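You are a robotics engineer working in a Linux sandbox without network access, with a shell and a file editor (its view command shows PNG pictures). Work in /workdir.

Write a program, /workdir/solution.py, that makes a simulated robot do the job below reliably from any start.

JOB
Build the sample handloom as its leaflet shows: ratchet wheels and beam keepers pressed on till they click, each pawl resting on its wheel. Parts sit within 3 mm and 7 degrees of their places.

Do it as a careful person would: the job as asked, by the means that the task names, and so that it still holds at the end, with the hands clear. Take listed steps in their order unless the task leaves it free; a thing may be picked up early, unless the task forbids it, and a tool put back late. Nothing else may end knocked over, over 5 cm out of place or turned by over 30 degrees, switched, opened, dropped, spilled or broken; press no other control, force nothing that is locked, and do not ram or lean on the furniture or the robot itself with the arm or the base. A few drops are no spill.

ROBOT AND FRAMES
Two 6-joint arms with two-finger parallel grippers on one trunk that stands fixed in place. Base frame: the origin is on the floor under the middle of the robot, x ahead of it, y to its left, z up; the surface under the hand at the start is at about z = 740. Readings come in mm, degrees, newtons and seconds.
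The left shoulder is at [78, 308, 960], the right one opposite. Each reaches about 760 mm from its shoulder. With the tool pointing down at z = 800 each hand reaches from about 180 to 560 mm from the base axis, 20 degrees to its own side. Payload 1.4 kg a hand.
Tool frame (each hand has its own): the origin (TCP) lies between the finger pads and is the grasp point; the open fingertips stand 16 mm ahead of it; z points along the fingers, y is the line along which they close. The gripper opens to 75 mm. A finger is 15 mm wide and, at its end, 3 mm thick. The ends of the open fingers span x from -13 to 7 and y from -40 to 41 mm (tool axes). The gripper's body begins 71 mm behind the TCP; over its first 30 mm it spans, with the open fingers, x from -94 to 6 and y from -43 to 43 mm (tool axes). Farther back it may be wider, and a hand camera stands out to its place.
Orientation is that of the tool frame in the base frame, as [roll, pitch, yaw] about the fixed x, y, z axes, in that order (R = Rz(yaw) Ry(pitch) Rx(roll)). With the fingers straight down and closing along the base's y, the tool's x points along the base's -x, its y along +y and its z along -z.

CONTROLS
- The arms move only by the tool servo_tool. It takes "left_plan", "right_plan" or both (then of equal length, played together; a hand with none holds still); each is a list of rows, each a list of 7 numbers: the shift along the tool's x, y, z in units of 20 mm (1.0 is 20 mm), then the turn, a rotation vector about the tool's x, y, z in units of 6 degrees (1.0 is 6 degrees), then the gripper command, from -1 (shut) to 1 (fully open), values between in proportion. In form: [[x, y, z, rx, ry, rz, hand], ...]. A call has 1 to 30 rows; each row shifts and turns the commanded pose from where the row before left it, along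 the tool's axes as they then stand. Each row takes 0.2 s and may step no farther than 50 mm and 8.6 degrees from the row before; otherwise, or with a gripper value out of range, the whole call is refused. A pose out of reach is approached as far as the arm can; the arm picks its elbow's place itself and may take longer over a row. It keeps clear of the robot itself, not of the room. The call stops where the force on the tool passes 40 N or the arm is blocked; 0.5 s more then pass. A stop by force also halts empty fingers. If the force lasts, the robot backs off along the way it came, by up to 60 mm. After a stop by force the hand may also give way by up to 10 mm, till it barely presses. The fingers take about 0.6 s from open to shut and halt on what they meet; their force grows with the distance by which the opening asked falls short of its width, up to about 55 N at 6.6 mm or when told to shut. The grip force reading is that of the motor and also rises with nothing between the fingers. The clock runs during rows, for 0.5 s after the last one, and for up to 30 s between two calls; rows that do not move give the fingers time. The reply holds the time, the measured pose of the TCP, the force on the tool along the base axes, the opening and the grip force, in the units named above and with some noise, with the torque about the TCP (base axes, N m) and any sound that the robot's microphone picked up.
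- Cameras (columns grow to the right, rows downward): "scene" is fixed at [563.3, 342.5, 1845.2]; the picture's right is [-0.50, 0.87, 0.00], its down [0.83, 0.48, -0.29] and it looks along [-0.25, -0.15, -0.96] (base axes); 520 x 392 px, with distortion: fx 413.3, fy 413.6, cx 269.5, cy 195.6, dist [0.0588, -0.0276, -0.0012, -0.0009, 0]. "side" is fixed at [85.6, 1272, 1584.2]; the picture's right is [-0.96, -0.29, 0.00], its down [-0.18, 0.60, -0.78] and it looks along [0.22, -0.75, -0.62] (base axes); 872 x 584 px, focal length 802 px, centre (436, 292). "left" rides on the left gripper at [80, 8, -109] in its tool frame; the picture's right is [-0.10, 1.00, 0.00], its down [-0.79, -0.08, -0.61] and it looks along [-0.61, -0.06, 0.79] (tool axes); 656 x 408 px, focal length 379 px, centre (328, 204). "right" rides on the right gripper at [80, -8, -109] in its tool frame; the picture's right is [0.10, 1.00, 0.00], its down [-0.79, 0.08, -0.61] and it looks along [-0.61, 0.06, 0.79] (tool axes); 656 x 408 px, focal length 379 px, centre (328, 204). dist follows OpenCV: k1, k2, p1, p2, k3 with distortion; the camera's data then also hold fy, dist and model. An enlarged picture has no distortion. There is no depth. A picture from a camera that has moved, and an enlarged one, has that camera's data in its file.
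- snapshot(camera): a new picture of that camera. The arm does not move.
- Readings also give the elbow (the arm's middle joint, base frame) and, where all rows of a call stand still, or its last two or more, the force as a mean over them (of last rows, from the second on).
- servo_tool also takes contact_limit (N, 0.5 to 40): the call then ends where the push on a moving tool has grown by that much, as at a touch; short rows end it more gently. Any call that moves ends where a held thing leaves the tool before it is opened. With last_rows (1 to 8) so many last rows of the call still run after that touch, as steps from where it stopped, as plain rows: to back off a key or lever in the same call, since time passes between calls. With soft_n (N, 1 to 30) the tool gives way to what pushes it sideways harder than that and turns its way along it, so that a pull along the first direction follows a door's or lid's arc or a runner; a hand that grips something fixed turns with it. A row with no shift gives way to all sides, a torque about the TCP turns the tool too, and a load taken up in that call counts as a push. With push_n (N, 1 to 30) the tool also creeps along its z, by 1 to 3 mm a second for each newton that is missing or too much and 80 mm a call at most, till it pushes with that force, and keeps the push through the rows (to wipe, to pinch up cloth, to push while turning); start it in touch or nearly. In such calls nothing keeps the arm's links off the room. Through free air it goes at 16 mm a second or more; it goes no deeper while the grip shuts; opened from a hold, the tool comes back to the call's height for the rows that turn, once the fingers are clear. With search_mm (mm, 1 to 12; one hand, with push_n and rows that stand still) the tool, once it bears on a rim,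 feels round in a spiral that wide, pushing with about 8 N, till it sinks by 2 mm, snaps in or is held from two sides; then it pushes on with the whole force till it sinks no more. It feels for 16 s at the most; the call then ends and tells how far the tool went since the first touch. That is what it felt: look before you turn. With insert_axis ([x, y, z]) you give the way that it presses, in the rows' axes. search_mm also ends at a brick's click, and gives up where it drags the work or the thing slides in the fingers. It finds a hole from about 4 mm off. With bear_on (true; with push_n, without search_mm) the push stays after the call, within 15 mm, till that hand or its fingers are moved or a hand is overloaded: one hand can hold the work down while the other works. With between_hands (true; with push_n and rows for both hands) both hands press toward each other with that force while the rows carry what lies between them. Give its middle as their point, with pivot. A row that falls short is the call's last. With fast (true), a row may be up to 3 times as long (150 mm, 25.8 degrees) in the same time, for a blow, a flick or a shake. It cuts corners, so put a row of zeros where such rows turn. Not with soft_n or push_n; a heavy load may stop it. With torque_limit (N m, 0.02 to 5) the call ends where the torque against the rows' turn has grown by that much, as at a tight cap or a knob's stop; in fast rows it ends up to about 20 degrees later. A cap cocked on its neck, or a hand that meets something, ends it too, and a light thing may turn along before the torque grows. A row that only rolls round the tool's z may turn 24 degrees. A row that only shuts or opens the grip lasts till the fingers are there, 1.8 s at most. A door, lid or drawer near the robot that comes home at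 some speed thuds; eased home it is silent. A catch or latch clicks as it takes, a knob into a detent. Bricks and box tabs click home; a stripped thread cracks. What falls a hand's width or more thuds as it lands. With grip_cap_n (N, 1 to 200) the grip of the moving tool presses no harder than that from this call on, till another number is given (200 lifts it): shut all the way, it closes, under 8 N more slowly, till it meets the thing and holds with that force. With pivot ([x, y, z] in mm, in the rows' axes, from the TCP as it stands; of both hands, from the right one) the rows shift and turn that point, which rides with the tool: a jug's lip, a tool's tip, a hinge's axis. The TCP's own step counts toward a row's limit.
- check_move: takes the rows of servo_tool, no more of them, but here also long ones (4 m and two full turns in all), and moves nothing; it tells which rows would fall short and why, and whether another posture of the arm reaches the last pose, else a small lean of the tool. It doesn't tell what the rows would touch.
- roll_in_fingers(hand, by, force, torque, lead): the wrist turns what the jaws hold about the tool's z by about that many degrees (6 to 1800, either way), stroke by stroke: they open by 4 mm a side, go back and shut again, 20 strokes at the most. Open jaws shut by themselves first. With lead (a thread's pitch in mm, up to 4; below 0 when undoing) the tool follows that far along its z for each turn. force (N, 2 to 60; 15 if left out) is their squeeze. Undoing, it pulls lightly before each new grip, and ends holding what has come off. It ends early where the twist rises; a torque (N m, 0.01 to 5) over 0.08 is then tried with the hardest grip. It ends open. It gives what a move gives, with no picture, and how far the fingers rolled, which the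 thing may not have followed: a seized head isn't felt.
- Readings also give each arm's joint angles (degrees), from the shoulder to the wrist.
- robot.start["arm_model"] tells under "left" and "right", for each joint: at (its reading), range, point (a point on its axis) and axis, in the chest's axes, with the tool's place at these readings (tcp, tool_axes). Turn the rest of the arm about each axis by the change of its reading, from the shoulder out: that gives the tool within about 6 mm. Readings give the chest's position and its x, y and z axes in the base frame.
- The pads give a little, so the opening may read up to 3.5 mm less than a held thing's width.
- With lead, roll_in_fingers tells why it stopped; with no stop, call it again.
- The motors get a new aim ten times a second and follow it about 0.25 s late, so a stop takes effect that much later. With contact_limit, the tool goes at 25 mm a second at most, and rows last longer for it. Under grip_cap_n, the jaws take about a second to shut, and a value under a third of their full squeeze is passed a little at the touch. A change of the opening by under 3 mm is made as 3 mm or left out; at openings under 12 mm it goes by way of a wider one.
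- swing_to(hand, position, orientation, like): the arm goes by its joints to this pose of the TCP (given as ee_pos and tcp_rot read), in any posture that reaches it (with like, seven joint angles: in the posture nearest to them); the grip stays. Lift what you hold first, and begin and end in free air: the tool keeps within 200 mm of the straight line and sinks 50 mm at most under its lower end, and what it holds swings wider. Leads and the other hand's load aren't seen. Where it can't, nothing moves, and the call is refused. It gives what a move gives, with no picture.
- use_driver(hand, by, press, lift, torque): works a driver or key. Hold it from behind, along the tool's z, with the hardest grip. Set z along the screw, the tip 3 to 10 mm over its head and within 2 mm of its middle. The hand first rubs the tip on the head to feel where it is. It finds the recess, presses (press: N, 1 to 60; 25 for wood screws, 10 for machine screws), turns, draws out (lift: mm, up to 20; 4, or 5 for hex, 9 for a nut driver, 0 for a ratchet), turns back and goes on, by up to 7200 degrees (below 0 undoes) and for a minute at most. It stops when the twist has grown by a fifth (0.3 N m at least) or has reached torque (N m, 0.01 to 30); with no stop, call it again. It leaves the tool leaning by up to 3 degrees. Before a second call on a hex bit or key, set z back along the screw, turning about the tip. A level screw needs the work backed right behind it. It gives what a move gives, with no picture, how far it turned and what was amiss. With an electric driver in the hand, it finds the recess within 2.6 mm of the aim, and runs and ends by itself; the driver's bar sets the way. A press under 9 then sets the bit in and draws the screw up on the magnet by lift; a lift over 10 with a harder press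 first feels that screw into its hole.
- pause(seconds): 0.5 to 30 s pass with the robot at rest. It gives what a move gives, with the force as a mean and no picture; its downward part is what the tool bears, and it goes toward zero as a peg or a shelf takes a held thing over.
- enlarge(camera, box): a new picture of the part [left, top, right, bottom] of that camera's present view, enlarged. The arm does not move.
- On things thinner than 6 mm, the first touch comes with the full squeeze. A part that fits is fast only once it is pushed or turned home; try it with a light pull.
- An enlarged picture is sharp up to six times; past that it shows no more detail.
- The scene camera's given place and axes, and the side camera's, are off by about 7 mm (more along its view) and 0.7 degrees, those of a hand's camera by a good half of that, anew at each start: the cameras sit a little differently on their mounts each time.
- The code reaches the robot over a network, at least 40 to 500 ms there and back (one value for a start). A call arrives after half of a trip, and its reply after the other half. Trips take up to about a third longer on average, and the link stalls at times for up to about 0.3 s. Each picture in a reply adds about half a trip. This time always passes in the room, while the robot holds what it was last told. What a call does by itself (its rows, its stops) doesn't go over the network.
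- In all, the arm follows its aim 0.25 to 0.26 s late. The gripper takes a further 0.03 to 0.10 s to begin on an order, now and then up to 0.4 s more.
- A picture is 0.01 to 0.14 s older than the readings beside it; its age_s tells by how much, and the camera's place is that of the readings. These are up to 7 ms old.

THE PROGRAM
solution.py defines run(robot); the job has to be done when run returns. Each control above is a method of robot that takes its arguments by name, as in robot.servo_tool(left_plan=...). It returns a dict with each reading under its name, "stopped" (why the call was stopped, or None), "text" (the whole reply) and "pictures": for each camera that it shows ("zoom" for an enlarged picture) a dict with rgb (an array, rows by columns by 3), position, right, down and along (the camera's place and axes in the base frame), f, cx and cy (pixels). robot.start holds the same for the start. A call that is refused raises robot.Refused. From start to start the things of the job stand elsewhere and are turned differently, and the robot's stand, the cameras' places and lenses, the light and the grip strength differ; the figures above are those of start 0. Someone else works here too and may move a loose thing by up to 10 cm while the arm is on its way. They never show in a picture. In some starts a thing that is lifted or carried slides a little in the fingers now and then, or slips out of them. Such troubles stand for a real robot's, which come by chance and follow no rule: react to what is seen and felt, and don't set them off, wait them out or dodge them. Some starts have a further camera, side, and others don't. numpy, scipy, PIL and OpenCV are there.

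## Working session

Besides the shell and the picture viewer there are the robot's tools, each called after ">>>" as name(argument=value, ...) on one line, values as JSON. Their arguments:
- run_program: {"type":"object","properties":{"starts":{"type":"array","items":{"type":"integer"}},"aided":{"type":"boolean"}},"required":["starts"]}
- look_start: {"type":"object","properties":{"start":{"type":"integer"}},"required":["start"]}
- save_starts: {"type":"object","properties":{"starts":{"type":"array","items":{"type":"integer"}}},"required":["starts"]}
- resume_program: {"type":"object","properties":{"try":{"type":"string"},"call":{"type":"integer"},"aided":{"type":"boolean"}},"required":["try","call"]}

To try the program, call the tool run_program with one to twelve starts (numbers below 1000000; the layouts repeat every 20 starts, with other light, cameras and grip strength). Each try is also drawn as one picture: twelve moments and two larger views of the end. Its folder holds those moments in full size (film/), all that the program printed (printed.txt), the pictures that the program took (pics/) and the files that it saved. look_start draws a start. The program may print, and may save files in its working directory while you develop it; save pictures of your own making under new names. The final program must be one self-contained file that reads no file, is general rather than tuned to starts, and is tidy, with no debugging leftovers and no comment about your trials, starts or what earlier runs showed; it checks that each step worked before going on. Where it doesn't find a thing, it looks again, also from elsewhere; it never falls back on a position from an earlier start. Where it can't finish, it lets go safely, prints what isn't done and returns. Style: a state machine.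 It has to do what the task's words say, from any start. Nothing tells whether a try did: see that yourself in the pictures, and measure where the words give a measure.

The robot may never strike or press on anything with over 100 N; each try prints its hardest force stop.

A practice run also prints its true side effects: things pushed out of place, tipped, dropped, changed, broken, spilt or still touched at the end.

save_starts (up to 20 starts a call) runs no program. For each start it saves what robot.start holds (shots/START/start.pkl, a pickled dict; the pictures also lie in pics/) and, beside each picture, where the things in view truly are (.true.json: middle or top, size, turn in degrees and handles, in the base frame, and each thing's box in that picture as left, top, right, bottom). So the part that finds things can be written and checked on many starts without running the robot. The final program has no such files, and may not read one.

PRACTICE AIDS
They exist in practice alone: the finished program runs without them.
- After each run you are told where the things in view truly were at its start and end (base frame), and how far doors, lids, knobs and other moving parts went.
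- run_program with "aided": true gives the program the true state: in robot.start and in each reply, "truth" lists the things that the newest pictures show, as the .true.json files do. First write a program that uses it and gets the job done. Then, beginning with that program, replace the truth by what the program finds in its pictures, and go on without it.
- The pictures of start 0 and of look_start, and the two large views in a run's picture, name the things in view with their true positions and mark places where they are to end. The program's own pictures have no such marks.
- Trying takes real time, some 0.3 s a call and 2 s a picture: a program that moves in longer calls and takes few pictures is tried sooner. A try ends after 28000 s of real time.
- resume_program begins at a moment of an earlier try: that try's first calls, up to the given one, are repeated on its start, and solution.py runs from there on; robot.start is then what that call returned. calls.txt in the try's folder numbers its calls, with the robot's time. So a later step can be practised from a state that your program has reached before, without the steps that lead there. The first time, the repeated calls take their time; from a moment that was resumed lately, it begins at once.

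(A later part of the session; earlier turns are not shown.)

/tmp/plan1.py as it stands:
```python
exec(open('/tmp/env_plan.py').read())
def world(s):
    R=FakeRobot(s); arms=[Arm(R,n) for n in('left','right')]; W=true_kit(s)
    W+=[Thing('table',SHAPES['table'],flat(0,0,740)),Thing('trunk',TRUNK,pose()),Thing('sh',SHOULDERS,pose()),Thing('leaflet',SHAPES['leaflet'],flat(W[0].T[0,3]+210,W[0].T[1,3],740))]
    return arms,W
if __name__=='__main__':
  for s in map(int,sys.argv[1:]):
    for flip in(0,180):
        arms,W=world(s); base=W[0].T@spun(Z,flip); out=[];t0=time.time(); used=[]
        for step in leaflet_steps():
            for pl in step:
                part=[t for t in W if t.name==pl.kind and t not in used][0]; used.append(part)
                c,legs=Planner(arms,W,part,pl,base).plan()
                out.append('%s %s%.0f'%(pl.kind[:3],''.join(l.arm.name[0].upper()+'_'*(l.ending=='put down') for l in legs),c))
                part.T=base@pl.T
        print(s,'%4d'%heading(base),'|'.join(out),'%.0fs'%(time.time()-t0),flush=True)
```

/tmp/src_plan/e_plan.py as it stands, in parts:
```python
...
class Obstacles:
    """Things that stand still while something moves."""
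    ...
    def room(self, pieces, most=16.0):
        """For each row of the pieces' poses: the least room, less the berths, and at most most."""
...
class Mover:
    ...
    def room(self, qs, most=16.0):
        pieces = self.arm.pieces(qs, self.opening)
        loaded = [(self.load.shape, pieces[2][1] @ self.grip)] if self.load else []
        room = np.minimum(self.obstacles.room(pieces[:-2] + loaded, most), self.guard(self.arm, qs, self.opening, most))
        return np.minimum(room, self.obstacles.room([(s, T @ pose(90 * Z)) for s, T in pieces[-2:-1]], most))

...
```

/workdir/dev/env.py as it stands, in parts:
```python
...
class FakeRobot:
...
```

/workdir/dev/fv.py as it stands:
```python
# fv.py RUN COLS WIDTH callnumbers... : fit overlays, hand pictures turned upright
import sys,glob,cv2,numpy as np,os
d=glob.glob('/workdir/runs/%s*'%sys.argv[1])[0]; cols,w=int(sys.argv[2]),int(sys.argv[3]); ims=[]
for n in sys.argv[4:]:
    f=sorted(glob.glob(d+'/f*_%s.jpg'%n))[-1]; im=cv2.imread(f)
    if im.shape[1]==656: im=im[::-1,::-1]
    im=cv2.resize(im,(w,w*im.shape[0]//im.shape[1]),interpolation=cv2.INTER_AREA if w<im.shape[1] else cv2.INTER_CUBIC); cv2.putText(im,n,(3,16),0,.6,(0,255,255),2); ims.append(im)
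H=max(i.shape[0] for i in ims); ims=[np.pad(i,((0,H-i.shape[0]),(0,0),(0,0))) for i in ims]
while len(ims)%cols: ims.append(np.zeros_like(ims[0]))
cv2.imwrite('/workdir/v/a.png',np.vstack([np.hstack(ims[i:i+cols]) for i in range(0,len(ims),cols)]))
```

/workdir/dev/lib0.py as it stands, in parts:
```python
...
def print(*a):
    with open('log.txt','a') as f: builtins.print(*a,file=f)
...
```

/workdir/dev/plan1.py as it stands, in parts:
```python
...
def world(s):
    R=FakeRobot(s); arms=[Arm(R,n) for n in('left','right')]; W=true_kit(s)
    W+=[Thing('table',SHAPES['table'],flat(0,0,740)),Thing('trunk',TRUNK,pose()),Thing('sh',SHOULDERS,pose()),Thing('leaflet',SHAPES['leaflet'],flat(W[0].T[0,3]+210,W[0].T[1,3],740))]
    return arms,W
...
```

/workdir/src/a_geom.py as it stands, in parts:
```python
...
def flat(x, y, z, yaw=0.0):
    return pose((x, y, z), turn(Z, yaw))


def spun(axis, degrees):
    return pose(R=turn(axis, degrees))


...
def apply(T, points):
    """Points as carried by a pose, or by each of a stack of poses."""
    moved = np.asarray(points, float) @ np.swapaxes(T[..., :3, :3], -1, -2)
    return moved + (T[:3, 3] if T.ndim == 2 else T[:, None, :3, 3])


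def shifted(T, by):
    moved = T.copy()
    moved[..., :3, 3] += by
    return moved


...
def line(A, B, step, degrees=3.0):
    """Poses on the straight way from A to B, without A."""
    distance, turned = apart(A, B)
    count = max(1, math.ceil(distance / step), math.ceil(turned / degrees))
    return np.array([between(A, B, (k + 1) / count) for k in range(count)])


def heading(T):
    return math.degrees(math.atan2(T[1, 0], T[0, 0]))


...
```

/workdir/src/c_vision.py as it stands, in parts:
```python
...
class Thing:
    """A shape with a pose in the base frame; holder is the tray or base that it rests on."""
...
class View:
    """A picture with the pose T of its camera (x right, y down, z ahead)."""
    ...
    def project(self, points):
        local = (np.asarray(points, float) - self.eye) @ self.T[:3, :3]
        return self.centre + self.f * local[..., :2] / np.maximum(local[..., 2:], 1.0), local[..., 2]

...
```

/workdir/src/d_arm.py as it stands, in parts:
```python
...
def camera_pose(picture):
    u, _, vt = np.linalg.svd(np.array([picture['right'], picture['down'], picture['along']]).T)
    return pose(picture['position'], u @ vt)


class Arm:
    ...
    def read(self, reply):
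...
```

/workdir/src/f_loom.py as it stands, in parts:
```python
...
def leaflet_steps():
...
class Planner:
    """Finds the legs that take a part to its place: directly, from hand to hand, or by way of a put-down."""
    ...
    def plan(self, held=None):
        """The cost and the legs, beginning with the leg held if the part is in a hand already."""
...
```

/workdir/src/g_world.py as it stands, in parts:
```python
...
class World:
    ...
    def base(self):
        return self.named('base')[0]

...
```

```bash
cd /workdir && cat src/b_models.py; cat /tmp/plan_all.txt | cut -c1-260 | head -70; cat dev/plan1.py
```

```text
# ---------------------------------------------------------------- the kit

TABLE = 740.0
ANY, WOOD, TAN, SIDE, BROWN, GREY, RED, YELLOW, WHITE, BLUE, CRIMSON, METAL = range(12)


def tint(green, blue, slant, long, narrow):
    """A colour as an ellipse in the plane of log(G/R) and log(B/R)."""
    way = unit([slant, 1.0])
    return [green, blue, way[0] / long, way[1] / long, way[1] / narrow, -way[0] / narrow]


PALETTE = np.array([
    [0] * 6, tint(-0.38, -0.88, 0.42, 0.42, 0.10), tint(-0.29, -0.70, 0.42, 0.38, 0.10),
    tint(-0.54, -1.25, 0.28, 0.70, 0.15), tint(-0.24, -0.38, 0.45, 0.36, 0.13),
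    tint(-0.04, -0.08, 0.45, 0.30, 0.12), tint(-0.92, -1.35, 0.55, 0.50, 0.18),
    tint(-0.28, -2.10, 0.03, 0.90, 0.20), tint(-0.09, -0.22, 0.50, 0.28, 0.10),
    tint(0.35, 0.85, 0.55, 0.45, 0.14), tint(-1.30, -1.45, 0.70, 0.55, 0.22), [0] * 6])
SHADES = {WHITE: 1, GREY: -1, BROWN: -1}

ORIGIN = (0, 0, 0)


def mirrored(make):
    return [make(s) for s in (-1, 1)]


def base_shape():
    """The origin is the middle of the top; x runs along the grooves."""
    deep = (-14, 0)
    solids = [box((-160, 160), (-105, 105), (-22, -14), WOOD), box((-160, 160), (-53.5, 53.5), deep, WOOD)]
    for s in (-1, 1):
        solids += [box((-160, 160), (s * 91.5, s * 105), deep, WOOD), box((-160, 160), (s * 74.5, s * 78.5), deep, WOOD)]
        solids += mirrored(lambda t: box((t * 145.5, t * 160), (s * 78.5, s * 91.5), deep, WOOD))
        solids += mirrored(lambda t: box((t * 12.5, t * 160), (s * 53.5, s * 74.5), deep, WOOD))
    return Shape(solids)


def comb(xs, half, lows, highs, colour):
    return [box(xs[i:i + 2], (-half, half), zs, colour) for i, zs in enumerate(zip(lows, highs))]


def side_shape(pinned):
    xs = [-145, -133.6, -122.4, -91.6, -78.4, -60, -46.5, -23.5, 60, 78.4, 91.6, 122.4, 133.6, 145]
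    tops = [80, 62, 80, 48.6, 80, 105, 97, 105, 80, 48.6, 80, 62, 80]
    pins = mirrored(lambda s: rod((s * 42, 0, 83.7), Y, (-25.5, -6), 3.8, METAL)) if pinned else []
    return Shape(comb(xs, 6, [0] * 13, tops, SIDE) + pins)


def beam_shape(yarn):
    """x runs from the steel stub to the knob."""
    core = [((-110, -94.8), 4, METAL), ((-94.8, 92.6), 6, WOOD), ((-77.5, 77.5), 15, WOOD), ((92.6, 107.6), 16.9, WOOD)]
    return Shape([rod(ORIGIN, X, *piece) for piece in core + yarn])


def wheel_shape():
    """Its flanks mirror whatever is near, so only the toothed rims of its faces are looked for."""
    rim = [turn(Z, 22.5 * k + a) @ (r, 0, 0) for k in range(16) for a, r in ((-8, 20), (-2.5, 22), (2.5, 22), (8, 20))]
    body = Solid([turn(Z, 22.5 * k) @ (21, 0, z) for k in range(16) for z in (-6.9, 6.9)], METAL, seen=False)
    face = Solid([turn(Z, 45 * k) @ (16, 0, z) for k in range(8) for z in (-7, 7)], GREY, seen=False)
    lines = [(a + z * Z, b + z * Z) for a, b in zip(rim, rim[1:] + rim[:1]) for z in (-7, 7)]
    return Shape([body, face], mirrored(lambda s: ((0, 0, 7 * s), Z, 4.6)), lines, spacing=1.5)


def pawl_shape():
    """The origin is the middle of the hole; x runs to the tip."""
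    shank = Solid([(x, s * y, z) for x, y in ((4, 7.5), (52, 4.8), (54.7, 0)) for s in (-1, 1) for z in (-5, 5)], RED)
    return Shape([rod(ORIGIN, Z, (-5, 5), 9, RED), shank], holes=mirrored(lambda s: ((0, 0, 5 * s), Z, 4.3)), spacing=1.5)


def tray_solids(ys):
    rim = (5.5, 15.5)
    return ([box((-160, 160), ys, (0, 5.5), TAN), box((-160, 160), (ys[0], ys[0] + 5), rim, TAN),
             box((-160, 160), (ys[1] - 5, ys[1]), rim, TAN)]
            + mirrored(lambda s: box((s * 155, s * 160), (ys[0] + 5, ys[1] - 5), rim, TAN)))


def frame_tray_shape():
    solids = tray_solids((-250.5, 35.5))
    for s in (-1, 1):
        solids += [box((s * 37, s * 53), ys, (5.5, 23), TAN)
                   for ys in ((-197, -191.5), (-180.5, -149.5), (-138.5, -107.5), (-96.5, -50.5), (-37.5, -6.5), (6.5, 20))]
        solids += [box((s * 105.5, s * 139), (-229, -191), (5.5, 27), TAN)]
    return Shape(solids, spacing=3)


def fittings_tray_shape():
    solids = tray_solids((-128, 148)) + [box((-125, 125), (-111.3, -85), (5.5, 26.5), TAN)]
    for ys in ((28, 41.5), (54.5, 105.5), (118.5, 131)):
        solids += mirrored(lambda s: box((s * 81, s * 89), ys, (5.5, 37.5), TAN))
    return Shape(solids, spacing=3)


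SHAPES = {
    'table': Shape([box((-200, 1200), (-900, 1200), (-30, 0), ANY, seen=False)]),
    'leaflet': Shape([Solid([(x, y, z) for x, z in ((0, 0), (150, 258), (190, 0)) for y in (-210, 210)], WHITE)],
                     spacing=6, berth=12),
    'base': base_shape(),
    'frame tray': frame_tray_shape(),
    'fittings tray': fittings_tray_shape(),
    'plain side': side_shape(False),
    'pinned side': side_shape(True),
    'rail': Shape(comb([-103, -92, -78, 78, 92, 103], 5, [0, 18, 0, 18, 0], [44] * 5, WOOD)),
    'post': Shape([box((-12, 12), (-10, 10), (0, 40), WOOD), box((-12, 12), (-10, 2), (40, 110), WOOD)]
                  + mirrored(lambda s: box((s * 5.6, s * 12), (2, 10), (40, 110), WOOD))),
    'heddle': Shape([box((-61.5, 61.5), (-5, 5), zs, BROWN) for zs in ((0, 12.5), (77.3, 90))]
                    + mirrored(lambda s: box((s * 52, s * 61.5), (-5, 5), (12.5, 77.3), BROWN))
                    + [box((-55, 55), (-1, 1), (5, 85), METAL, seen=False)]),
    'cloth beam': beam_shape([((-60, 60), 17, WHITE)]),
    'warp beam': beam_shape([((24 * k - 60, 24 * k - 36), 20, (BLUE, CRIMSON)[k % 2]) for k in range(5)]),
    'shuttle': Shape([box((-100, 100), (-10.8, 10.8), (-5, 5), WOOD),
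                      Solid([(s * x, t * y, u * z) for x, y, z in ((53.5, 10.8, 6.5), (50.5, 13.5, 6.5), (50.5, 10.8, 9.5))
                             for s in (-1, 1) for t in (-1, 1) for u in (-1, 1)], YELLOW, soft=True)]),
    'wheel': wheel_shape(),
    'pawl': pawl_shape(),
    'keeper': Shape([box((-15, 15), (-7.5, 7.5), (0, 12), BROWN), box((-6, 6), (-6, 6), (-17, 0), BROWN)], spacing=1.0),
}

# The heights at which parts can rest on the things that hold them.
FLOORS = {'base': 0.0, 'frame tray': 5.5, 'fittings tray': 5.5}

# Where the parts are packed, in the frame of their tray.
PACKING = {
    'frame tray': [('plain side', flat(0, 0, 9)), ('pinned side', flat(0, -44, 9)), ('rail', flat(0, -102, 9)),
                   ('rail', flat(0, -144, 9)), ('heddle', flat(0, -186, 9)),
                   ('post', flat(-122, -210, 9, 90)), ('post', flat(122, -210, 9, 90))],
    'fittings tray': [('cloth beam', flat(0, 112, 32)), ('warp beam', flat(0, 48, 32)), ('shuttle', flat(0, 0, 15.5))]
    + [('wheel', flat(x, -50, 13)) for x in (-115, -45)] + [('pawl', flat(x, -50, 11)) for x in (8, 86)]
    + [('keeper', flat(x, -98, 27)) for x in (-105, -35, 35, 105)],
}


5  -89 pla inf|pin L1|pos L1|pos L_8|rai L0|rai L3|clo L1|war L1|whe RL8|whe RL8|kee L2|kee L2|kee R_11|kee R_12|paw RL7|paw RL10|hed L0|shu L1 7s
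5   91 pla L3|pin inf|pos L_7|pos L1|rai L0|rai L2|clo RL8|war RL8|whe inf|whe inf|kee L8|kee R_11|kee L5|kee R_8|paw inf|paw inf|hed L0|shu L1 9s
8 -174 pla LR10|pin inf|pos L1|pos L2|rai L0|rai L2|clo L1|war L1|whe RL8|whe inf|kee R_8|kee R_8|kee R_8|kee R1|paw RL8|paw RL9|hed L0|shu L2 8s
8    6 pla L0|pin L0|pos L2|pos L1|rai L0|rai L3|clo L2|war RL8|whe RL10|whe inf|kee R8|kee R_8|kee R_8|kee R_8|paw RL9|paw RL9|hed L0|shu L2 9s
11  -88 pla inf|pin L0|pos L1|pos L_8|rai L0|rai L_10|clo L1|war L1|whe RL8|whe RL8|kee R_8|kee R5|kee inf|kee inf|paw RL7|paw RL10|hed L0|shu L5 8s
11   92 pla L3|pin inf|pos L_7|pos L1|rai L0|rai L3|clo RL9|war RL8|whe inf|whe inf|kee inf|kee inf|kee R5|kee R_8|paw inf|paw inf|hed L0|shu L5 8s
16  -12 pla L1|pin L0|pos L1|pos L1|rai L0|rai inf|clo L1|war L1|whe RL10|whe inf|kee R4|kee R9|kee R_8|kee R_9|paw RL9|paw RL12|hed LR9|shu L6 7s
16  168 pla LR10|pin inf|pos L1|pos L1|rai inf|rai L2|clo L1|war inf|whe inf|whe RL10|kee R_9|kee R_8|kee R9|kee R4|paw RL9|paw RL11|hed LR9|shu RL12 11s
17  -90 pla L1|pin L0|pos L1|pos L_7|rai L0|rai L2|clo L1|war L1|whe RL10|whe RL8|kee R_8|kee R_8|kee L4|kee R5|paw RL7|paw RL7|hed L0|shu L1 9s
17   90 pla L2|pin L0|pos L1|pos L1|rai L0|rai L2|clo L4|war RL8|whe RL10|whe RL8|kee R_8|kee R_8|kee R2|kee L7|paw RL8|paw RL7|hed L0|shu L1 9s
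18  -83 pla L3|pin L1|pos L1|pos L_7|rai L0|rai L2|clo L1|war L1|whe inf|whe RL8|kee L1|kee L2|kee L1|kee L2|paw inf|paw RL7|hed L0|shu L1 6s
18   97 pla L3|pin L1|pos L1|pos L1|rai L0|rai L2|clo RL8|war RL8|whe RL10|whe RL8|kee L1|kee L2|kee L1|kee L2|paw RL7|paw RL7|hed L0|shu L1 8s
19  -91 pla L0|pin L0|pos L1|pos L_7|rai L0|rai L2|clo L1|war RL7|whe RL11|whe RL8|kee R_9|kee R2|kee R_8|kee R3|paw RL7|paw RL7|hed L0|shu L7 8s
19   89 pla L2|pin L1|pos L_7|pos L1|rai L0|rai L2|clo RL8|war RL8|whe inf|whe RL8|kee R_9|kee R_8|kee R1|kee R_8|paw RL10|paw RL7|hed L0|shu L7 15s
0  -89 pla L0|pin L0|pos L3|pos L_7|rai L0|rai L2|clo L1|war L1|whe RL8|whe RL8|kee R_8|kee R1|kee R_8|kee R2|paw RL7|paw RL7|hed L0|shu L4 10s
0   91 pla L3|pin L1|pos L_7|pos L1|rai L0|rai L2|clo RL8|war RL8|whe RL8|whe RL8|kee R_8|kee R_8|kee R1|kee R3|paw RL8|paw RL7|hed L0|shu R3 14s
1  -87 pla L0|pin L0|pos L1|pos L_7|rai L0|rai L3|clo L1|war L1|whe RL8|whe RL8|kee R_8|kee R1|kee R_8|kee R6|paw RL7|paw RL7|hed L0|shu RL10 13s
1   93 pla L4|pin L1|pos L_7|pos L1|rai L0|rai L2|clo RL8|war RL8|whe inf|whe RL8|kee R_9|kee R_8|kee R1|kee R_8|paw inf|paw RL8|hed L0|shu R4 14s
2  -93 pla L1|pin L0|pos L1|pos L_7|rai L0|rai L3|clo L1|war L2|whe RL8|whe RL8|kee R7|kee R1|kee R_9|kee R5|paw RL7|paw RL9|hed L0|shu RL10 10s
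2   87 pla L3|pin L4|pos L_7|pos L1|rai L0|rai L2|clo RL8|war RL8|whe inf|whe inf|kee R_10|kee R_9|kee R1|kee R4|paw inf|paw inf|hed L0|shu R3 12s
3 -175 pla L2|pin L2|pos L1|pos L1|rai L0|rai L2|clo L1|war L1|whe RL8|whe inf|kee L1|kee R_8|kee L2|kee R1|paw RL7|paw RL13|hed L0|shu L1 7s
3    4 pla L1|pin L0|pos L0|pos L1|rai L0|rai L2|clo L1|war L2|whe LR10|whe RL8|kee L1|kee L2|kee R_8|kee R_8|paw RL9|paw RL8|hed L0|shu L1 9s
4  -89 pla L0|pin L0|pos L1|pos L_7|rai L0|rai L2|clo L1|war L1|whe RL8|whe RL8|kee R_8|kee R1|kee R_8|kee R_8|paw RL7|paw RL7|hed L0|shu L3 11s
4   91 pla L2|pin L1|pos L_7|pos L1|rai L0|rai L2|clo RL8|war RL8|whe inf|whe RL8|kee R_8|kee R_8|kee R1|kee R_8|paw RL11|paw RL8|hed L0|shu L3 13s
6  -90 pla L1|pin L0|pos L1|pos L_7|rai L0|rai L2|clo L1|war L1|whe RL8|whe RL8|kee L1|kee L2|kee L2|kee L3|paw RL7|paw RL7|hed L0|shu L1 6s
6   90 pla L0|pin L0|pos L2|pos L1|rai L0|rai L2|clo RL8|war RL8|whe RL8|whe RL8|kee L1|kee L2|kee L2|kee L3|paw RL8|paw RL8|hed L0|shu L1 8s
7  -90 pla L0|pin L0|pos L1|pos L_7|rai L0|rai L2|clo L1|war L1|whe RL8|whe RL8|kee R_8|kee L5|kee R_8|kee R5|paw RL7|paw RL7|hed L0|shu L1 10s
7   90 pla L0|pin L0|pos L6|pos L1|rai L0|rai L2|clo RL8|war RL8|whe RL8|whe RL8|kee R_8|kee L5|kee R2|kee R_8|paw RL8|paw RL7|hed L0|shu L1 16s
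9  -86 pla L0|pin L0|pos L1|pos L_7|rai L0|rai L2|clo L1|war L1|whe RL8|whe RL8|kee R_8|kee R1|kee R_8|kee R_8|paw RL7|paw RL7|hed L0|shu L3 11s
9   93 pla L3|pin L1|pos L_7|pos L1|rai L0|rai L2|clo RL8|war RL8|whe inf|whe RL8|kee R_8|kee R_8|kee R1|kee R_8|paw RL11|paw RL8|hed L0|shu L3 11s
10  -90 pla L0|pin L0|pos L1|pos L_7|rai L0|rai L2|clo L1|war L1|whe RL8|whe RL8|kee L4|kee R3|kee L4|kee R5|paw RL7|paw RL7|hed L0|shu L1 5s
10   90 pla L2|pin L0|pos L4|pos L1|rai L0|rai L2|clo RL8|war RL8|whe RL8|whe RL8|kee L4|kee L5|kee R1|kee R_8|paw RL7|paw RL7|hed L0|shu L1 8s
12 -178 pla L5|pin inf|pos L1|pos L1|rai L0|rai L2|clo L1|war L1|whe RL8|whe inf|kee L2|kee L4|kee L3|kee R2|paw RL7|paw RL13|hed L0|shu L1 5s
12    2 pla L0|pin L0|pos L1|pos L1|rai L0|rai L2|clo L1|war L1|whe LR10|whe RL8|kee L2|kee L4|kee R_8|kee R_8|paw RL9|paw RL8|hed L0|shu L1 7s
13  -88 pla L0|pin L0|pos L1|pos L_7|rai L0|rai L2|clo L1|war L1|whe RL8|whe RL8|kee R_8|kee R1|kee R_8|kee R5|paw RL7|paw RL7|hed L0|shu L6 9s
13   92 pla L_7|pin L2|pos L_7|pos L1|rai L0|rai L2|clo RL8|war RL8|whe inf|whe RL8|kee R_8|kee R_8|kee R1|kee R_8|paw inf|paw RL8|hed L0|shu R5 17s
14  166 pla inf|pin inf|pos L1|pos L1|rai L2|rai L2|clo L1|war L1|whe inf|whe RL10|kee R_8|kee R_8|kee R7|kee R7|paw RL8|paw RL11|hed L0|shu L2 11s
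14  -14 pla L1|pin L0|pos L1|pos L1|rai L0|rai L3|clo L1|war L1|whe RL10|whe RL9|kee L5|kee R7|kee R_8|kee R_8|paw RL9|paw RL10|hed L0|shu L2 12s
15  -93 pla L0|pin L0|pos L1|pos L_7|rai L0|rai L2|clo L1|war L1|whe RL8|whe RL8|kee L8|kee L3|kee R_8|kee R_8|paw RL7|paw RL7|hed L0|shu L1 11s
15   87 pla L1|pin L0|pos L5|pos L1|rai L0|rai L2|clo RL8|war RL8|whe RL9|whe RL8|kee L8|kee L3|kee R2|kee R_8|paw RL8|paw RL8|hed L0|shu L1 11s
exec(open('dev/env.py').read())
def world(s):
    R=FakeRobot(s); arms=[Arm(R,n) for n in('left','right')]; W=true_kit(s)
    W+=[Thing('table',SHAPES['table'],flat(0,0,740)),Thing('trunk',TRUNK,pose()),Thing('sh',SHOULDERS,pose()),Thing('leaflet',SHAPES['leaflet'],flat(W[0].T[0,3]+210,W[0].T[1,3],740))]
    return arms,W
if __name__=='__main__':
  for s in map(int,sys.argv[1:]):
    for flip in(0,180):
        arms,W=world(s); base=W[0].T@spun(Z,flip); out=[];t0=time.time(); used=[]
        for step in leaflet_steps():
            for pl in step:
                part=[t for t in W if t.name==pl.kind and t not in used][0]; used.append(part)
                c,legs=Planner(arms,W,part,pl,base).plan()
                out.append('%s %s%.0f'%(pl.kind[:3],''.join(l.arm.name[0].upper()+'_'*(l.ending=='put down') for l in legs),c))
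                part.T=base@pl.home
        print(s,'%4d'%heading(base),'|'.join(out),'%.0fs'%(time.time()-t0),flush=True)
```

```bash
cd /workdir && python3 dev/fv.py 043_start4 2 640 576 575 && cp v/a.png v/b.png; ls runs/043_start4/ | grep -E "^f00(7[4-9])"; cat src/a_geom.py | sed -n 1,213p | grep -E "^def |^class |    def " 
```

```text
f0074_569.jpg
f0075_570.jpg
f0076_571.jpg
f0077_575.jpg
f0078_575.jpg
f0078_576.jpg
f0079_575.jpg
f0079_576.jpg
def unit(v):
def rot(vector):
def turn(axis, degrees):
def turns(axis, degrees):
def rotvec(R):
def angle(R):
def pose(p=(0, 0, 0), R=None):
def flat(x, y, z, yaw=0.0):
def spun(axis, degrees):
def inv(T):
def apply(T, points):
def shifted(T, by):
def twist(step, pivot):
def untwist(T, pivot):
def between(A, B, share):
def apart(A, B):
def line(A, B, step, degrees=3.0):
def heading(T):
class Solid:
    def __init__(self, corners, colour, seen=True, soft=False):
    def contour(self, eye):
def box(xs, ys, zs, colour, seen=True):
def ring(centre, axis, radius, count):
def rod(centre, axis, span, radius, colour):
def along(a, b, spacing):
class Shape:
    def __init__(self, solids, holes=(), lines=(), spacing=2.0, fringe=-0.3, berth=0.0):
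    def probes(self):
    def depth(self, points):
    def creased(self, points, tangents):
    def outline(self, eye):
    def hit(self, eye, rays, grow=0.0):
```

```bash
cd /workdir && python3 - <<'E'
import cv2,numpy as np
d='runs/043_start4/'
ims=[cv2.imread(d+f) for f in('f0079_575.jpg','f0079_576.jpg')]
print([i.shape for i in ims])
H=max(i.shape[0] for i in ims)
cv2.imwrite('v/a.png',np.hstack([np.pad(i,((0,H-i.shape[0]),(0,0),(0,0))) for i in ims]))
E
sed -n 95,213p src/a_geom.py; cat dev/env.py; cat dev/fnd.py
```

```text
[(392, 520, 3), (408, 656, 3)]


class Solid:
    """A convex piece: its planes (inside where n.p <= d), corners and edges, and whether these show.

    Of a soft one only the outline shows."""

    def __init__(self, corners, colour, seen=True, soft=False):
        hull = ConvexHull(corners)
        _, first = np.unique(hull.equations.round(4) + 0.0, axis=0, return_index=True)
        self.normals, self.offsets = hull.equations[first, :3], -hull.equations[first, 3]
        self.corners, self.colour, self.round = hull.points[hull.vertices], colour, None
        self.seen, self.soft = seen and not soft, soft
        on = np.abs(self.corners @ self.normals.T - self.offsets) < 1e-2
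        ends = [(i, j) for i in range(len(on)) for j in range(i) if (on[i] & on[j]).sum() > 1]
        self.lines, self.faces = [self.corners[[i, j]] for i, j in ends], np.array([on[i] & on[j] for i, j in ends])

    def contour(self, eye):
        """The edges between the faces that an eye sees and those that it doesn't."""
        facing = self.normals @ eye > self.offsets
        return itertools.compress(self.lines, (self.faces & facing).sum(1) == 1)


def box(xs, ys, zs, colour, seen=True):
    return Solid([(x, y, z) for x in xs for y in ys for z in zs], colour, seen)


def ring(centre, axis, radius, count):
    """Points on a circle, and their tangents."""
    u, v = np.roll(axis, 1), np.roll(axis, 2)
    a = np.arange(count)[:, None] * 2 * math.pi / count
    return centre + radius * (np.cos(a) * u + np.sin(a) * v), np.cos(a) * v - np.sin(a) * u


def rod(centre, axis, span, radius, colour):
    ends = [np.asarray(centre, float) + axis * s for s in span]
    solid = Solid(np.vstack([ring(e, axis, radius, 12)[0] for e in ends]), colour, seen=False)
    solid.round = (ends, axis, radius)
    return solid


def along(a, b, spacing):
    """Points on a line, and their tangents."""
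    count = max(1, int(round(np.linalg.norm(b - a) / spacing)))
    return a + (b - a) * (np.arange(count)[:, None] + 0.5) / count, np.tile(unit(b - a), (count, 1))


class Shape:
    """A union of convex solids, with points along the edges that a camera can see.

    holes and lines add edges, fringe is the doubtful zone round it in a picture, and berth the room
    that anything else must leave it."""

    def __init__(self, solids, holes=(), lines=(), spacing=2.0, fringe=-0.3, berth=0.0):
        self.solids, self.spacing, self.fringe, self.berth = solids, spacing, fringe, berth
        self.normals = np.vstack([s.normals for s in solids])
        self.offsets = np.concatenate([s.offsets for s in solids])
        self.starts = np.cumsum([0] + [len(s.offsets) for s in solids[:-1]])
        self.corners = np.vstack([s.corners for s in solids])
        self.low, self.high = self.corners.min(0), self.corners.max(0)
        self.middle, self.reach = (self.low + self.high) / 2, np.linalg.norm(self.high - self.low) / 2
        rims = [(e, s.round[1], s.round[2]) for s in solids if s.round for e in s.round[0]]
        marks = [along(a, b, spacing) for s in solids if s.seen for a, b in s.lines]
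        marks += [ring(c, axis, r, max(16, int(6.3 * r / spacing))) for c, axis, r in rims]
        points, tangents = (np.vstack([m[k] for m in marks] + [np.zeros((0, 3))]) for k in (0, 1))
        keep = self.creased(points, tangents)
        marks = [(points[keep], tangents[keep])] + [ring(np.array(c, float), axis, r, 24) for c, axis, r in holes]
        marks += [along(np.array(a), np.array(b), spacing) for a, b in lines]
        self.points, self.tangents = (np.vstack([m[k] for m in marks]) for k in (0, 1))

    def probes(self):
        """Points on its corners and edges, to feel for collisions with."""
        spread = []
        for solid in self.solids:
            spacing = max(np.linalg.norm(np.ptp(solid.corners, axis=0)) / 9, 4.5)
            spread += [solid.corners] + [along(a, b, spacing)[0] for a, b in solid.lines
                                         if np.linalg.norm(b - a) > 1.4 * spacing]
        points = np.vstack(spread)
        points = points[np.unique(points // 1.5, axis=0, return_index=True)[1]]
        return points[self.depth(points) > -0.2]

    def depth(self, points):
        """About how far each point lies outside the shape; below zero inside."""
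        return np.maximum.reduceat(points @ self.normals.T - self.offsets, self.starts, axis=1).min(1)

    def creased(self, points, tangents):
        """Tells the true edges from seams between solids that lie flush."""
        u = unit(np.cross(tangents, [0.31, 0.53, 0.79]))
        v = np.cross(tangents, u)
        inside = sum(self.depth(points + 0.3 * (math.cos(a) * u + math.sin(a) * v)) < 0
                     for a in np.arange(16) * math.pi / 8 + 0.01)
        return (np.abs(inside - 8) > 1) & (inside < 15)

    def outline(self, eye):
        """Edge points and tangents as seen from eye, with the outlines of soft and of round solids."""
        marks = [(self.points, self.tangents)]
        marks += [along(a, b, self.spacing) for s in self.solids if s.soft for a, b in s.contour(eye)]
        for (a, b), axis, radius in (s.round for s in self.solids if s.round):
            out = eye - a - axis * ((eye - a) @ axis)
            far = np.linalg.norm(out)
            if far > 1.5 * radius:
                for side in (-1, 1):
                    off = radius / far * (out * radius / far
                                          + side * np.cross(axis, out) * math.sqrt(1 - (radius / far) ** 2))
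                    marks.append(along(a + off, b + off, self.spacing))
        return np.vstack([m[0] for m in marks]), np.vstack([m[1] for m in marks])

    def hit(self, eye, rays, grow=0.0):
        """Where along each ray the shape is first met (inf if never), and on which solid."""
        slope = (rays @ self.normals.T).astype(np.float32)
        slope[np.abs(slope) < 1e-7] = 1e-7
        at = (self.offsets + grow - self.normals @ eye).astype(np.float32) / slope
        enter = np.maximum.reduceat(np.where(slope < 0, at, -np.inf), self.starts, axis=1)
        leave = np.minimum.reduceat(np.where(slope > 0, at, np.inf), self.starts, axis=1)
        enter = np.where((enter < leave) & (leave > 0), enter, np.inf)
        return enter.min(1), enter.argmin(1)


import re,json,glob,pickle,sys,time,os
os.environ.setdefault('OPENBLAS_NUM_THREADS','1')
exec(open('/workdir/dev/meas.py').read())
for _f in sorted(glob.glob('/workdir/src/[b-y]_*.py')): exec(compile(open(_f).read(),_f,'exec'))
_s=open('/workdir/dev/pm.py').read(); exec(_s[_s.index('def draw'):_s.index('def layout')])
def kit(base,lt,rt):
    W=[Thing('base',SHAPES['base'],flat(base[0],base[1],762,base[2]))]
    for n,p in(('frame tray',lt),('fittings tray',rt)):
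        T=flat(p[0],p[1],740,p[2]); W.append(Thing(n,SHAPES[n],T)); W+=[Thing(k,SHAPES[k],T@P) for k,P in PACKING[n]]
    return W
def truth(s):
    seen={}
    for f in glob.glob(f'/workdir/shots/{s%20}/pics/*.true.json'):
        for t in json.load(open(f))['things']: seen[(t['name'],tuple(t['centre']))]=t
    return list(seen.values())
def true_kit(s):
    T=truth(s); g=lambda n:[t for t in T if t['name']==n][0]; f=lambda n,o=0:g(n)['centre'][:2]+[g(n)['yaw']+o]
    return kit(f('loom base'),f('plain loom side'),f('sample shuttle',90))
def read_pose(r,h): return pose(r[h+'_ee_pos'],Rotation.from_euler('xyz',r[h+'_tcp_rot'],degrees=True).as_matrix())
class FakeRobot:
    def __init__(s,n=0): s.start=pickle.load(open(f'/workdir/shots/{n}/start.pkl','rb'))
def hulls(view,things,im=None,col=(0,255,0),gamma=.6):
    if im is None: im=np.ascontiguousarray((255*(view.rgb[:,:,::-1]/255)**gamma).astype(np.uint8))
    for t in things:
        for s in t.shape.solids:
            u,d=view.project(apply(t.T,s.corners))
            if d.min()>20: cv2.polylines(im,[(cv2.convexHull(u.astype(np.float32))*4).astype(np.int32)],True,col,1,cv2.LINE_AA,2)
    return im
exec(open('dev/envd.py').read())
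log=lambda *a:0
ims=[]
for r in ('019_start0','019_start13','019_start3','019_start4','019_start10','019_start15'):
    b=state(r,8); w=b.world
    fs=sorted(glob.glob('/workdir/runs/%s/pics/*zoom.png'%r)); V={n:View(loadpic(None,f),w.overhead) for n,f in zip(('fittings tray','base','frame tray'),fs[1:4])}
    out=[]
    for name in (sys.argv[1].split(',') if len(sys.argv)>1 else ('wheel','pawl','shuttle','warp beam','rail','post','heddle','plain side','keeper')):
        part=w.named(name)[0]; tray=part.holder; v=V[tray.name]; sh=part.shape; t0=time.time()
        known=[t for t in w.things+w.bodies() if t is not part]
        att=np.vstack([turns(Z,np.arange(0,360,8))@T[:3,:3] for T in rests_of(name)])
        c=apply(tray.T,tray.shape.middle); true=apply(part.T,sh.middle); c[2]=true[2]
        cl=Clues(v,known,sh.reach/25)
        F=[]
        for d in itertools.product((-100,100),(-100,100),(0,)): F+=cl.match(sh,att,c+d,100)
        F.sort(key=lambda f:-f[0]); G=[]
        for s,T in F:
            m=apply(T,sh.middle)
            if all(np.linalg.norm(m-o)>20 for _,o,_ in G): G.append((s,m,T))
        if name=='keeper': out.append('\n   keeper '+' '.join('%.2f%s'%(s,apply(inv(tray.T),m)[:2].round().astype(int)) for s,m,T in G[:5]))
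        else:
            ok=[np.linalg.norm(m-true)<12 for s,m,T in G]
            out.append('%s %s/%.2f'%(name[:4],'%.2f'%G[ok.index(True)][0] if any(ok) else '--',max([s for s,m,T in G if np.linalg.norm(m-true)>25]+[0])))
    ims.append(hulls(v,[Thing('',sh,T) for s,m,T in G[:3]],gamma=1))
    print(r[4:],' '.join(out),'%.1fs'%(time.time()-t0),flush=True)
cv2.imwrite('v/a.png',np.vstack([np.hstack(ims[:3]),np.hstack(ims[3:])]))
```

View /workdir/v/a.png

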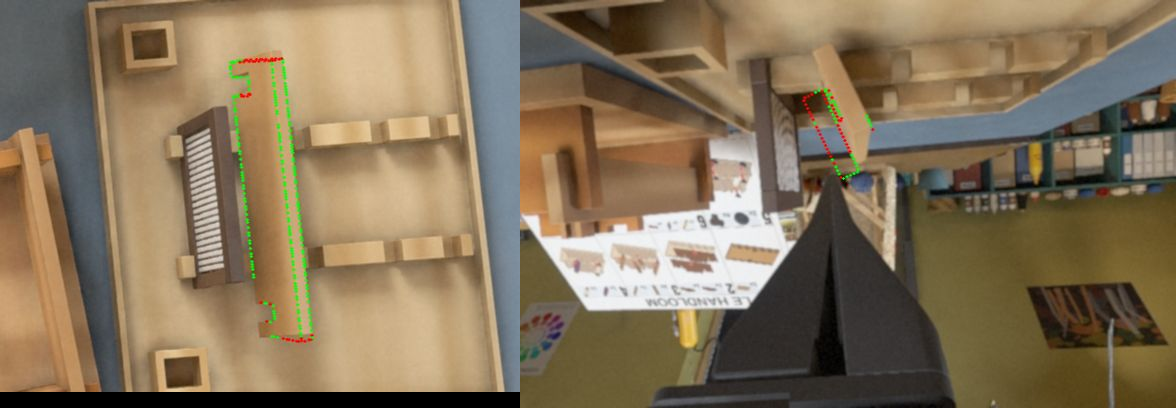

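```bash
cd /workdir && cp -r src src_old6 && cat dev/ed.py
cat > dev/t.py <<'E'
exec(open('dev/plan1.py').read().split("if __name__")[0])
for s in range(20):
    arms,W=world(s); base=W[0]; others=Obstacles([t for t in W if 'tray' in t.name])
    near=apply(base.T,base.shape.corners)[:,0].min()
    out=[]
    for front in (190,215,250):
        d=near-front
        if d<10: continue
        best=max(((others.room([(base.shape,np.array([shifted(base.T,k*np.array([-d,y,0])) for k in np.linspace(0.1,1,10)]))],20.0).min()-abs(y)/50,y) for y in range(-40,41,5)))
        out.append('%d: d %.0f room %.0f y %d'%(front,d,*best))
    print(s,base.T[:2,3].round(),'%.0f'%heading(base.T),'now %.0f'%others.room([(base.shape,base.T[None])],30.0)[0],out)
E
python3 dev/t.py
```

```text
def sub(f,a,b,n=1):
    f='/workdir/'+f; s=open(f).read(); assert s.count(a)>=1,(f,a); open(f,'w').write(s.replace(a,b) if n==0 else s.replace(a,b,n))
def cut(f,a,b,new):
    f='/workdir/'+f; s=open(f).read(); i=s.index(a); j=s.index(b,i) if b else len(s); open(f,'w').write(s[:i]+new+s[j:])
A,B,C,D,E,F,G,H=['src/'+x+'.py' for x in 'a_geom b_models c_vision d_arm e_plan f_loom g_world h_build'.split()]
0 [345. 172.] -89 now 26 ['190: d 47 room 20 y 0', '215: d 22 room 20 y 0']
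1 [432. 161.] -87 now 23 ['190: d 129 room 20 y 0', '215: d 104 room 20 y 0', '250: d 69 room 20 y 0']
2 [451. 114.] -93 now 19 ['190: d 148 room 20 y -15', '215: d 123 room 20 y -15', '250: d 88 room 20 y -10']
3 [343. 245.] -175 now 23 []
4 [420. 212.] -89 now 15 ['190: d 122 room 20 y -25', '215: d 97 room 20 y -25', '250: d 62 room 18 y -20']
5 [482. 307.] -89 now 23 ['190: d 184 room 20 y -5', '215: d 159 room 20 y -5', '250: d 124 room 20 y -5']
6 [402. 313.] -90 now 20 ['190: d 107 room 18 y -5', '215: d 82 room 19 y -5', '250: d 47 room 20 y -5']
7 [372. 260.] -90 now 23 ['190: d 77 room 20 y -5', '215: d 52 room 20 y 0', '250: d 17 room 20 y 0']
8 [413. 201.] -174 now 30 ['190: d 53 room 20 y 0', '215: d 28 room 20 y 0']
9 [421. 214.] -86 now 20 ['190: d 115 room 20 y 0', '215: d 90 room 20 y 0', '250: d 55 room 20 y 0']
10 [343. 262.] -90 now 24 ['190: d 48 room 20 y 0', '215: d 23 room 20 y 0']
11 [536. 208.] -88 now 20 ['190: d 235 room 20 y 0', '215: d 210 room 20 y 0', '250: d 175 room 20 y 0']
12 [341. 250.] -178 now 30 []
13 [418. 177.] -88 now 18 ['190: d 117 room 19 y -20', '215: d 92 room 19 y -20', '250: d 57 room 19 y -20']
14 [421. 236.] 166 now 19 ['190: d 50 room 20 y 0', '215: d 25 room 20 y 5']
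15 [409. 261.] -93 now 20 ['190: d 106 room 20 y 0', '215: d 81 room 20 y 0', '250: d 46 room 20 y 0']
16 [490. 195.] -12 now 30 ['190: d 122 room 20 y 0', '215: d 97 room 20 y 0', '250: d 62 room 20 y 0']
17 [372. 260.] -90 now 26 ['190: d 77 room 20 y 0', '215: d 52 room 20 y 0', '250: d 17 room 20 y 0']
18 [333. 317.] -83 now 24 ['190: d 19 room 20 y 0']
19 [401. 161.] -91 now 30 ['190: d 103 room 20 y 0', '215: d 78 room 20 y 0', '250: d 43 room 20 y 0']
```

```bash
cd /workdir && cat > dev/t.py <<'E'
exec(open('dev/plan1.py').read().split("if __name__")[0])
for s in map(int,sys.argv[1:]):
  for front in (195,230,270):
    for flip in (0,180):
        arms,W=world(s); d=apply(W[0].T,W[0].shape.corners)[:,0].min()-front
        if d<10: continue
        W[0].T=shifted(W[0].T,-d*X); base=W[0].T@spun(Z,flip); out=[]; used=[]; tot=0
        if (flip==180) and s in (5,11): continue
        for step in leaflet_steps():
            for pl in step:
                part=[t for t in W if t.name==pl.kind and t not in used][0]; used.append(part)
                c,legs=Planner(arms,W,part,pl,base).plan(); tot+=c
                out.append('%s %s%.0f'%(pl.kind[:3],''.join(l.arm.name[0].upper()+'_'*(l.ending=='put down') for l in legs),c))
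                part.T=base@pl.home
        print(s,front,'%4d'%heading(base),'|'.join(out),'%.0f'%tot,flush=True)
E
(python3 dev/t.py 5 8 > /tmp/a.txt &  python3 dev/t.py 11 16 > /tmp/b.txt; wait); cat /tmp/a.txt /tmp/b.txt
```

```text
5 195  -89 pla L4|pin L4|pos L1|pos L_8|rai L0|rai L2|clo L1|war inf|whe inf|whe inf|kee L2|kee R2|kee L5|kee R5|paw inf|paw inf|hed L0|shu L1 inf
5 230  -89 pla L3|pin L3|pos L1|pos L_8|rai L0|rai L2|clo L1|war L1|whe inf|whe RL8|kee L2|kee L2|kee L5|kee R6|paw RL7|paw RL10|hed L0|shu L1 inf
5 270  -89 pla L3|pin L2|pos L1|pos L_8|rai L0|rai L2|clo L1|war L1|whe RL8|whe RL8|kee L2|kee L2|kee L5|kee R_8|paw RL7|paw RL10|hed L0|shu L1 69
8 195 -174 pla L_9|pin inf|pos L1|pos L2|rai L0|rai L2|clo L1|war L1|whe RL8|whe inf|kee R_8|kee R_8|kee R5|kee R1|paw RL8|paw RL13|hed L0|shu L2 inf
8 195    6 pla L0|pin L0|pos L2|pos L1|rai L0|rai L2|clo R2|war RL8|whe RL10|whe RL8|kee R3|kee R8|kee R_8|kee R_8|paw RL9|paw RL8|hed L0|shu L2 77
8 230 -174 pla L_11|pin inf|pos L1|pos L2|rai L0|rai L2|clo L1|war L1|whe RL8|whe inf|kee R_8|kee R_8|kee R_8|kee R1|paw RL8|paw RL11|hed L0|shu L2 inf
8 230    6 pla L0|pin L0|pos L2|pos L1|rai L0|rai L2|clo L2|war RL8|whe RL10|whe inf|kee R8|kee R_8|kee R_8|kee R_8|paw RL9|paw RL8|hed L0|shu L2 inf
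11 195  -88 pla L1|pin L0|pos L1|pos L_8|rai L0|rai L2|clo L1|war inf|whe inf|whe inf|kee R_8|kee R1|kee R_8|kee R2|paw inf|paw inf|hed L0|shu RL10 inf
11 230  -88 pla L1|pin L0|pos L1|pos L_8|rai L0|rai L2|clo L1|war L1|whe inf|whe RL8|kee R_8|kee R1|kee R_8|kee R2|paw RL7|paw RL10|hed L0|shu L5 inf
11 270  -88 pla L1|pin L0|pos L1|pos L_8|rai L0|rai L2|clo L1|war L1|whe RL8|whe RL8|kee R_8|kee R1|kee R_8|kee R5|paw RL7|paw RL10|hed L0|shu L5 73
16 195  -12 pla L1|pin L0|pos L1|pos L1|rai L0|rai L2|clo L1|war L1|whe RL10|whe RL8|kee R1|kee R3|kee R_8|kee R_8|paw RL9|paw RL10|hed L0|shu R3 67
16 195  168 pla inf|pin inf|pos L1|pos L1|rai L0|rai L2|clo L1|war L1|whe RL8|whe inf|kee R_8|kee R_8|kee R3|kee R2|paw RL8|paw RL11|hed L0|shu R5 inf
16 230  -12 pla L1|pin L0|pos L1|pos L1|rai L0|rai L3|clo L1|war L1|whe RL10|whe inf|kee R1|kee R7|kee R_8|kee R_8|paw RL9|paw RL10|hed L0|shu R4 inf
16 230  168 pla inf|pin inf|pos L1|pos L1|rai L2|rai L2|clo L1|war L1|whe RL9|whe RL10|kee R_8|kee R_8|kee R7|kee R2|paw RL8|paw RL11|hed L0|shu L5 inf
16 270  -12 pla L1|pin L0|pos L1|pos L1|rai L0|rai inf|clo L1|war L1|whe RL10|whe inf|kee R2|kee R7|kee R_8|kee R_8|paw RL9|paw RL10|hed L1|shu L5 inf
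16 270  168 pla LR10|pin inf|pos L1|pos L1|rai inf|rai L2|clo L1|war L2|whe inf|whe RL10|kee R_8|kee R_8|kee R7|kee R3|paw RL9|paw RL11|hed L1|shu L6 inf
```

```bash
cd /workdir && python3 - <<'E'
exec(open('dev/env.py').read())
ims=[]
for s in (5,8,11,16):
    p=FakeRobot(s).start['pictures']['scene']; v=View(p,camera_pose(p)); im=np.ascontiguousarray(p['rgb'][:,:,::-1])
    for x,c in((200,(0,255,0)),(260,(0,255,255))):
        u=v.project(np.array([[x,y,740] for y in (-300,700)]))[0].astype(int); cv2.line(im,tuple(u[0]),tuple(u[1]),c,1)
    ims.append(im)
cv2.imwrite('v/a.png',np.vstack([np.hstack(ims[:2]),np.hstack(ims[2:])]))
E
```

```text
(no output)
```

View /workdir/v/a.png

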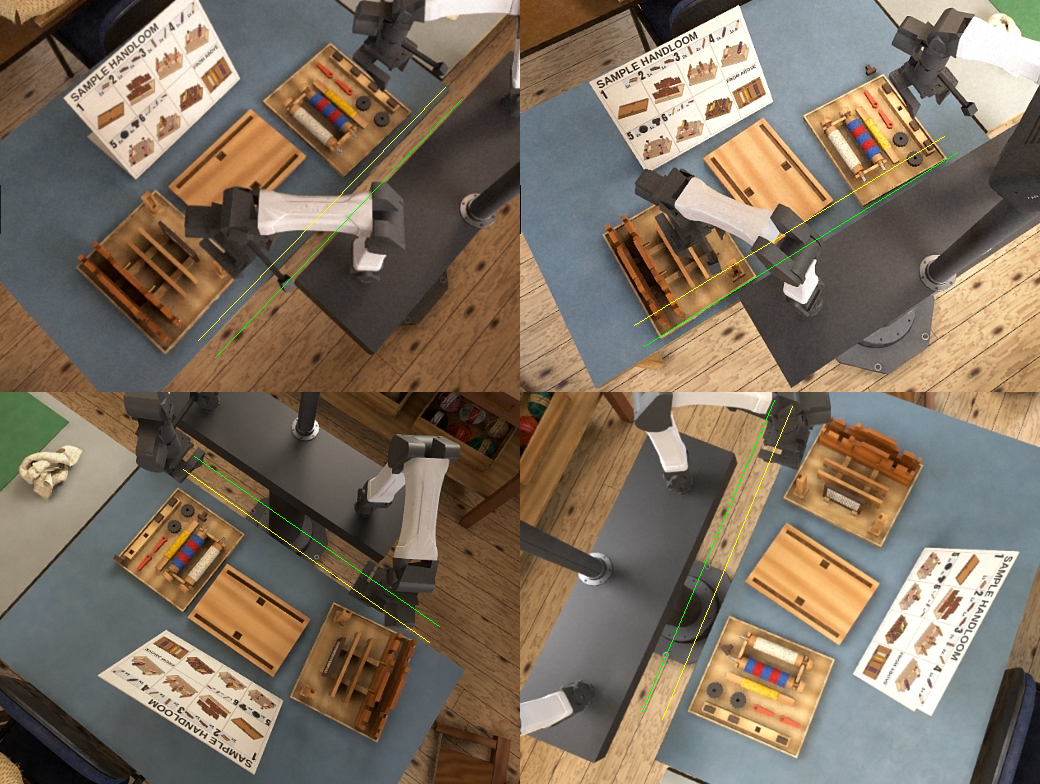

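```bash
cd /workdir && cat > dev/t.py <<'E'
exec(open('dev/plan1.py').read().split("if __name__")[0])
def placeable(arms,W,base):
    things=[Thing(t.name,t.shape,base if t.name=='base' else t.T) for t in W]; loose=list(things); bad=[]; tot=0
    for pl in sum(leaflet_steps(),[]):
        part=loose.pop([t.name for t in loose].index(pl.kind))
        if pl.kind not in('heddle','shuttle','keeper'):
            c=min(c.min() for c in Planner(arms,things,part,pl,base).last_costs.values())
            if not np.isfinite(c): return pl.kind[:5]
            tot+=c
        part.T=base@pl.home
    return '%5.0f'%tot
s=int(sys.argv[1]); arms,W=world(s); B=W[0]; trays=[t for t in W if 'tray' in t.name]; O=Obstacles(trays)
edge=min(apply(t.T,t.shape.corners)[:,0].min() for t in trays); print('edge',edge)
t0=time.time()
for dyaw in eval(sys.argv[2]):
  for dy in (-25,0,25):
    out=[]
    for dx in eval(sys.argv[3]):
        T=flat(B.T[0,3]-dx,B.T[1,3]+dy,762,heading(B.T)+dyaw+float(sys.argv[4]))
        room=O.room([(B.shape,T[None])],20.0)[0]; over=edge-apply(T,B.shape.corners)[:,0].min()
        out.append('%s/o%3.0f'%(placeable(arms,W,T),over) if room>0 else '   --     ')
    print('%4d %4d'%(dyaw,dy),' '.join(out),'%.0fs'%(time.time()-t0),flush=True)
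E
(python3 dev/t.py 16 "(-30,-15,0,12,25,40)" "(30,60,90,120)" 0 > /tmp/a.txt &  (python3 dev/t.py 8 "(-30,-15,0,15)" "(0,20,40)" 180; python3 dev/t.py 11 "(0,)" "(40,70,100,130)" 0; python3 dev/t.py 5 "(0,)" "(20,40,70,100)" 0) > /tmp/b.txt; wait); cat /tmp/a.txt /tmp/b.txt
```

```text
edge 306.0
 -30  -25    --         --         --         --      0s
 -30    0    --         --         --         --      0s
 -30   25    --         --         --         --      0s
 -15  -25    --         --         --         --      0s
 -15    0 wheel/o 36    11/o 66     8/o 96     7/o126 4s
 -15   25 wheel/o 36    10/o 66 wheel/o 96     9/o126 7s
   0  -25 rail/o 24 wheel/o 54 wheel/o 84     8/o114 10s
   0    0 rail/o 24 wheel/o 54    10/o 84     7/o114 13s
   0   25 rail/o 24 wheel/o 54     9/o 84     7/o114 16s
  12  -25 rail/o  6 wheel/o 36 wheel/o 66    10/o 96 20s
  12    0 rail/o  6 wheel/o 36 wheel/o 66     9/o 96 22s
  12   25 rail/o  6 wheel/o 36    11/o 66     9/o 96 25s
  25  -25 wheel/o 26 wheel/o 56 wheel/o 86 wheel/o116 28s
  25    0 wheel/o 26 wheel/o 56 wheel/o 86    10/o116 32s
  25   25 wheel/o 26 wheel/o 56 wheel/o 86     9/o116 36s
  40  -25    --         --         --      wheel/o127 36s
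  40    0 wheel/o 37 wheel/o 67 wheel/o 97    10/o127 40s
  40   25    --         --         --         --      40s
edge 189.40480834645385
 -30  -25    10/o-35     8/o-15     7/o  5 3s
 -30    0     9/o-35     8/o-15     7/o  5 6s
 -30   25    --         --         --      6s
 -15  -25 wheel/o-49 wheel/o-29     9/o -9 9s
 -15    0 wheel/o-49    10/o-29     8/o -9 12s
 -15   25    12/o-49     9/o-29     8/o -9 14s
   0  -25 wheel/o-53 wheel/o-33    11/o-13 17s
   0    0 wheel/o-53 wheel/o-33     9/o-13 20s
   0   25 wheel/o-53    11/o-33     9/o-13 22s
  15  -25 wheel/o-37 wheel/o-17 wheel/o  3 25s
  15    0 wheel/o-37 wheel/o-17    10/o  3 27s
  15   25    --         --         --      27s
edge 289.2662492108707
   0  -25    --         --         --         --      0s
   0    0    11/o-96     7/o-66     7/o-36     7/o -6 4s
   0   25 plain/o-96     7/o-66     7/o-36    --      5s
edge 253.63033209902457
   0  -25     8/o-101     7/o-81     7/o-51     7/o-21 3s
   0    0     8/o-101     7/o-81     7/o-51     7/o-21 6s
   0   25    --         --         --         --      6s
```

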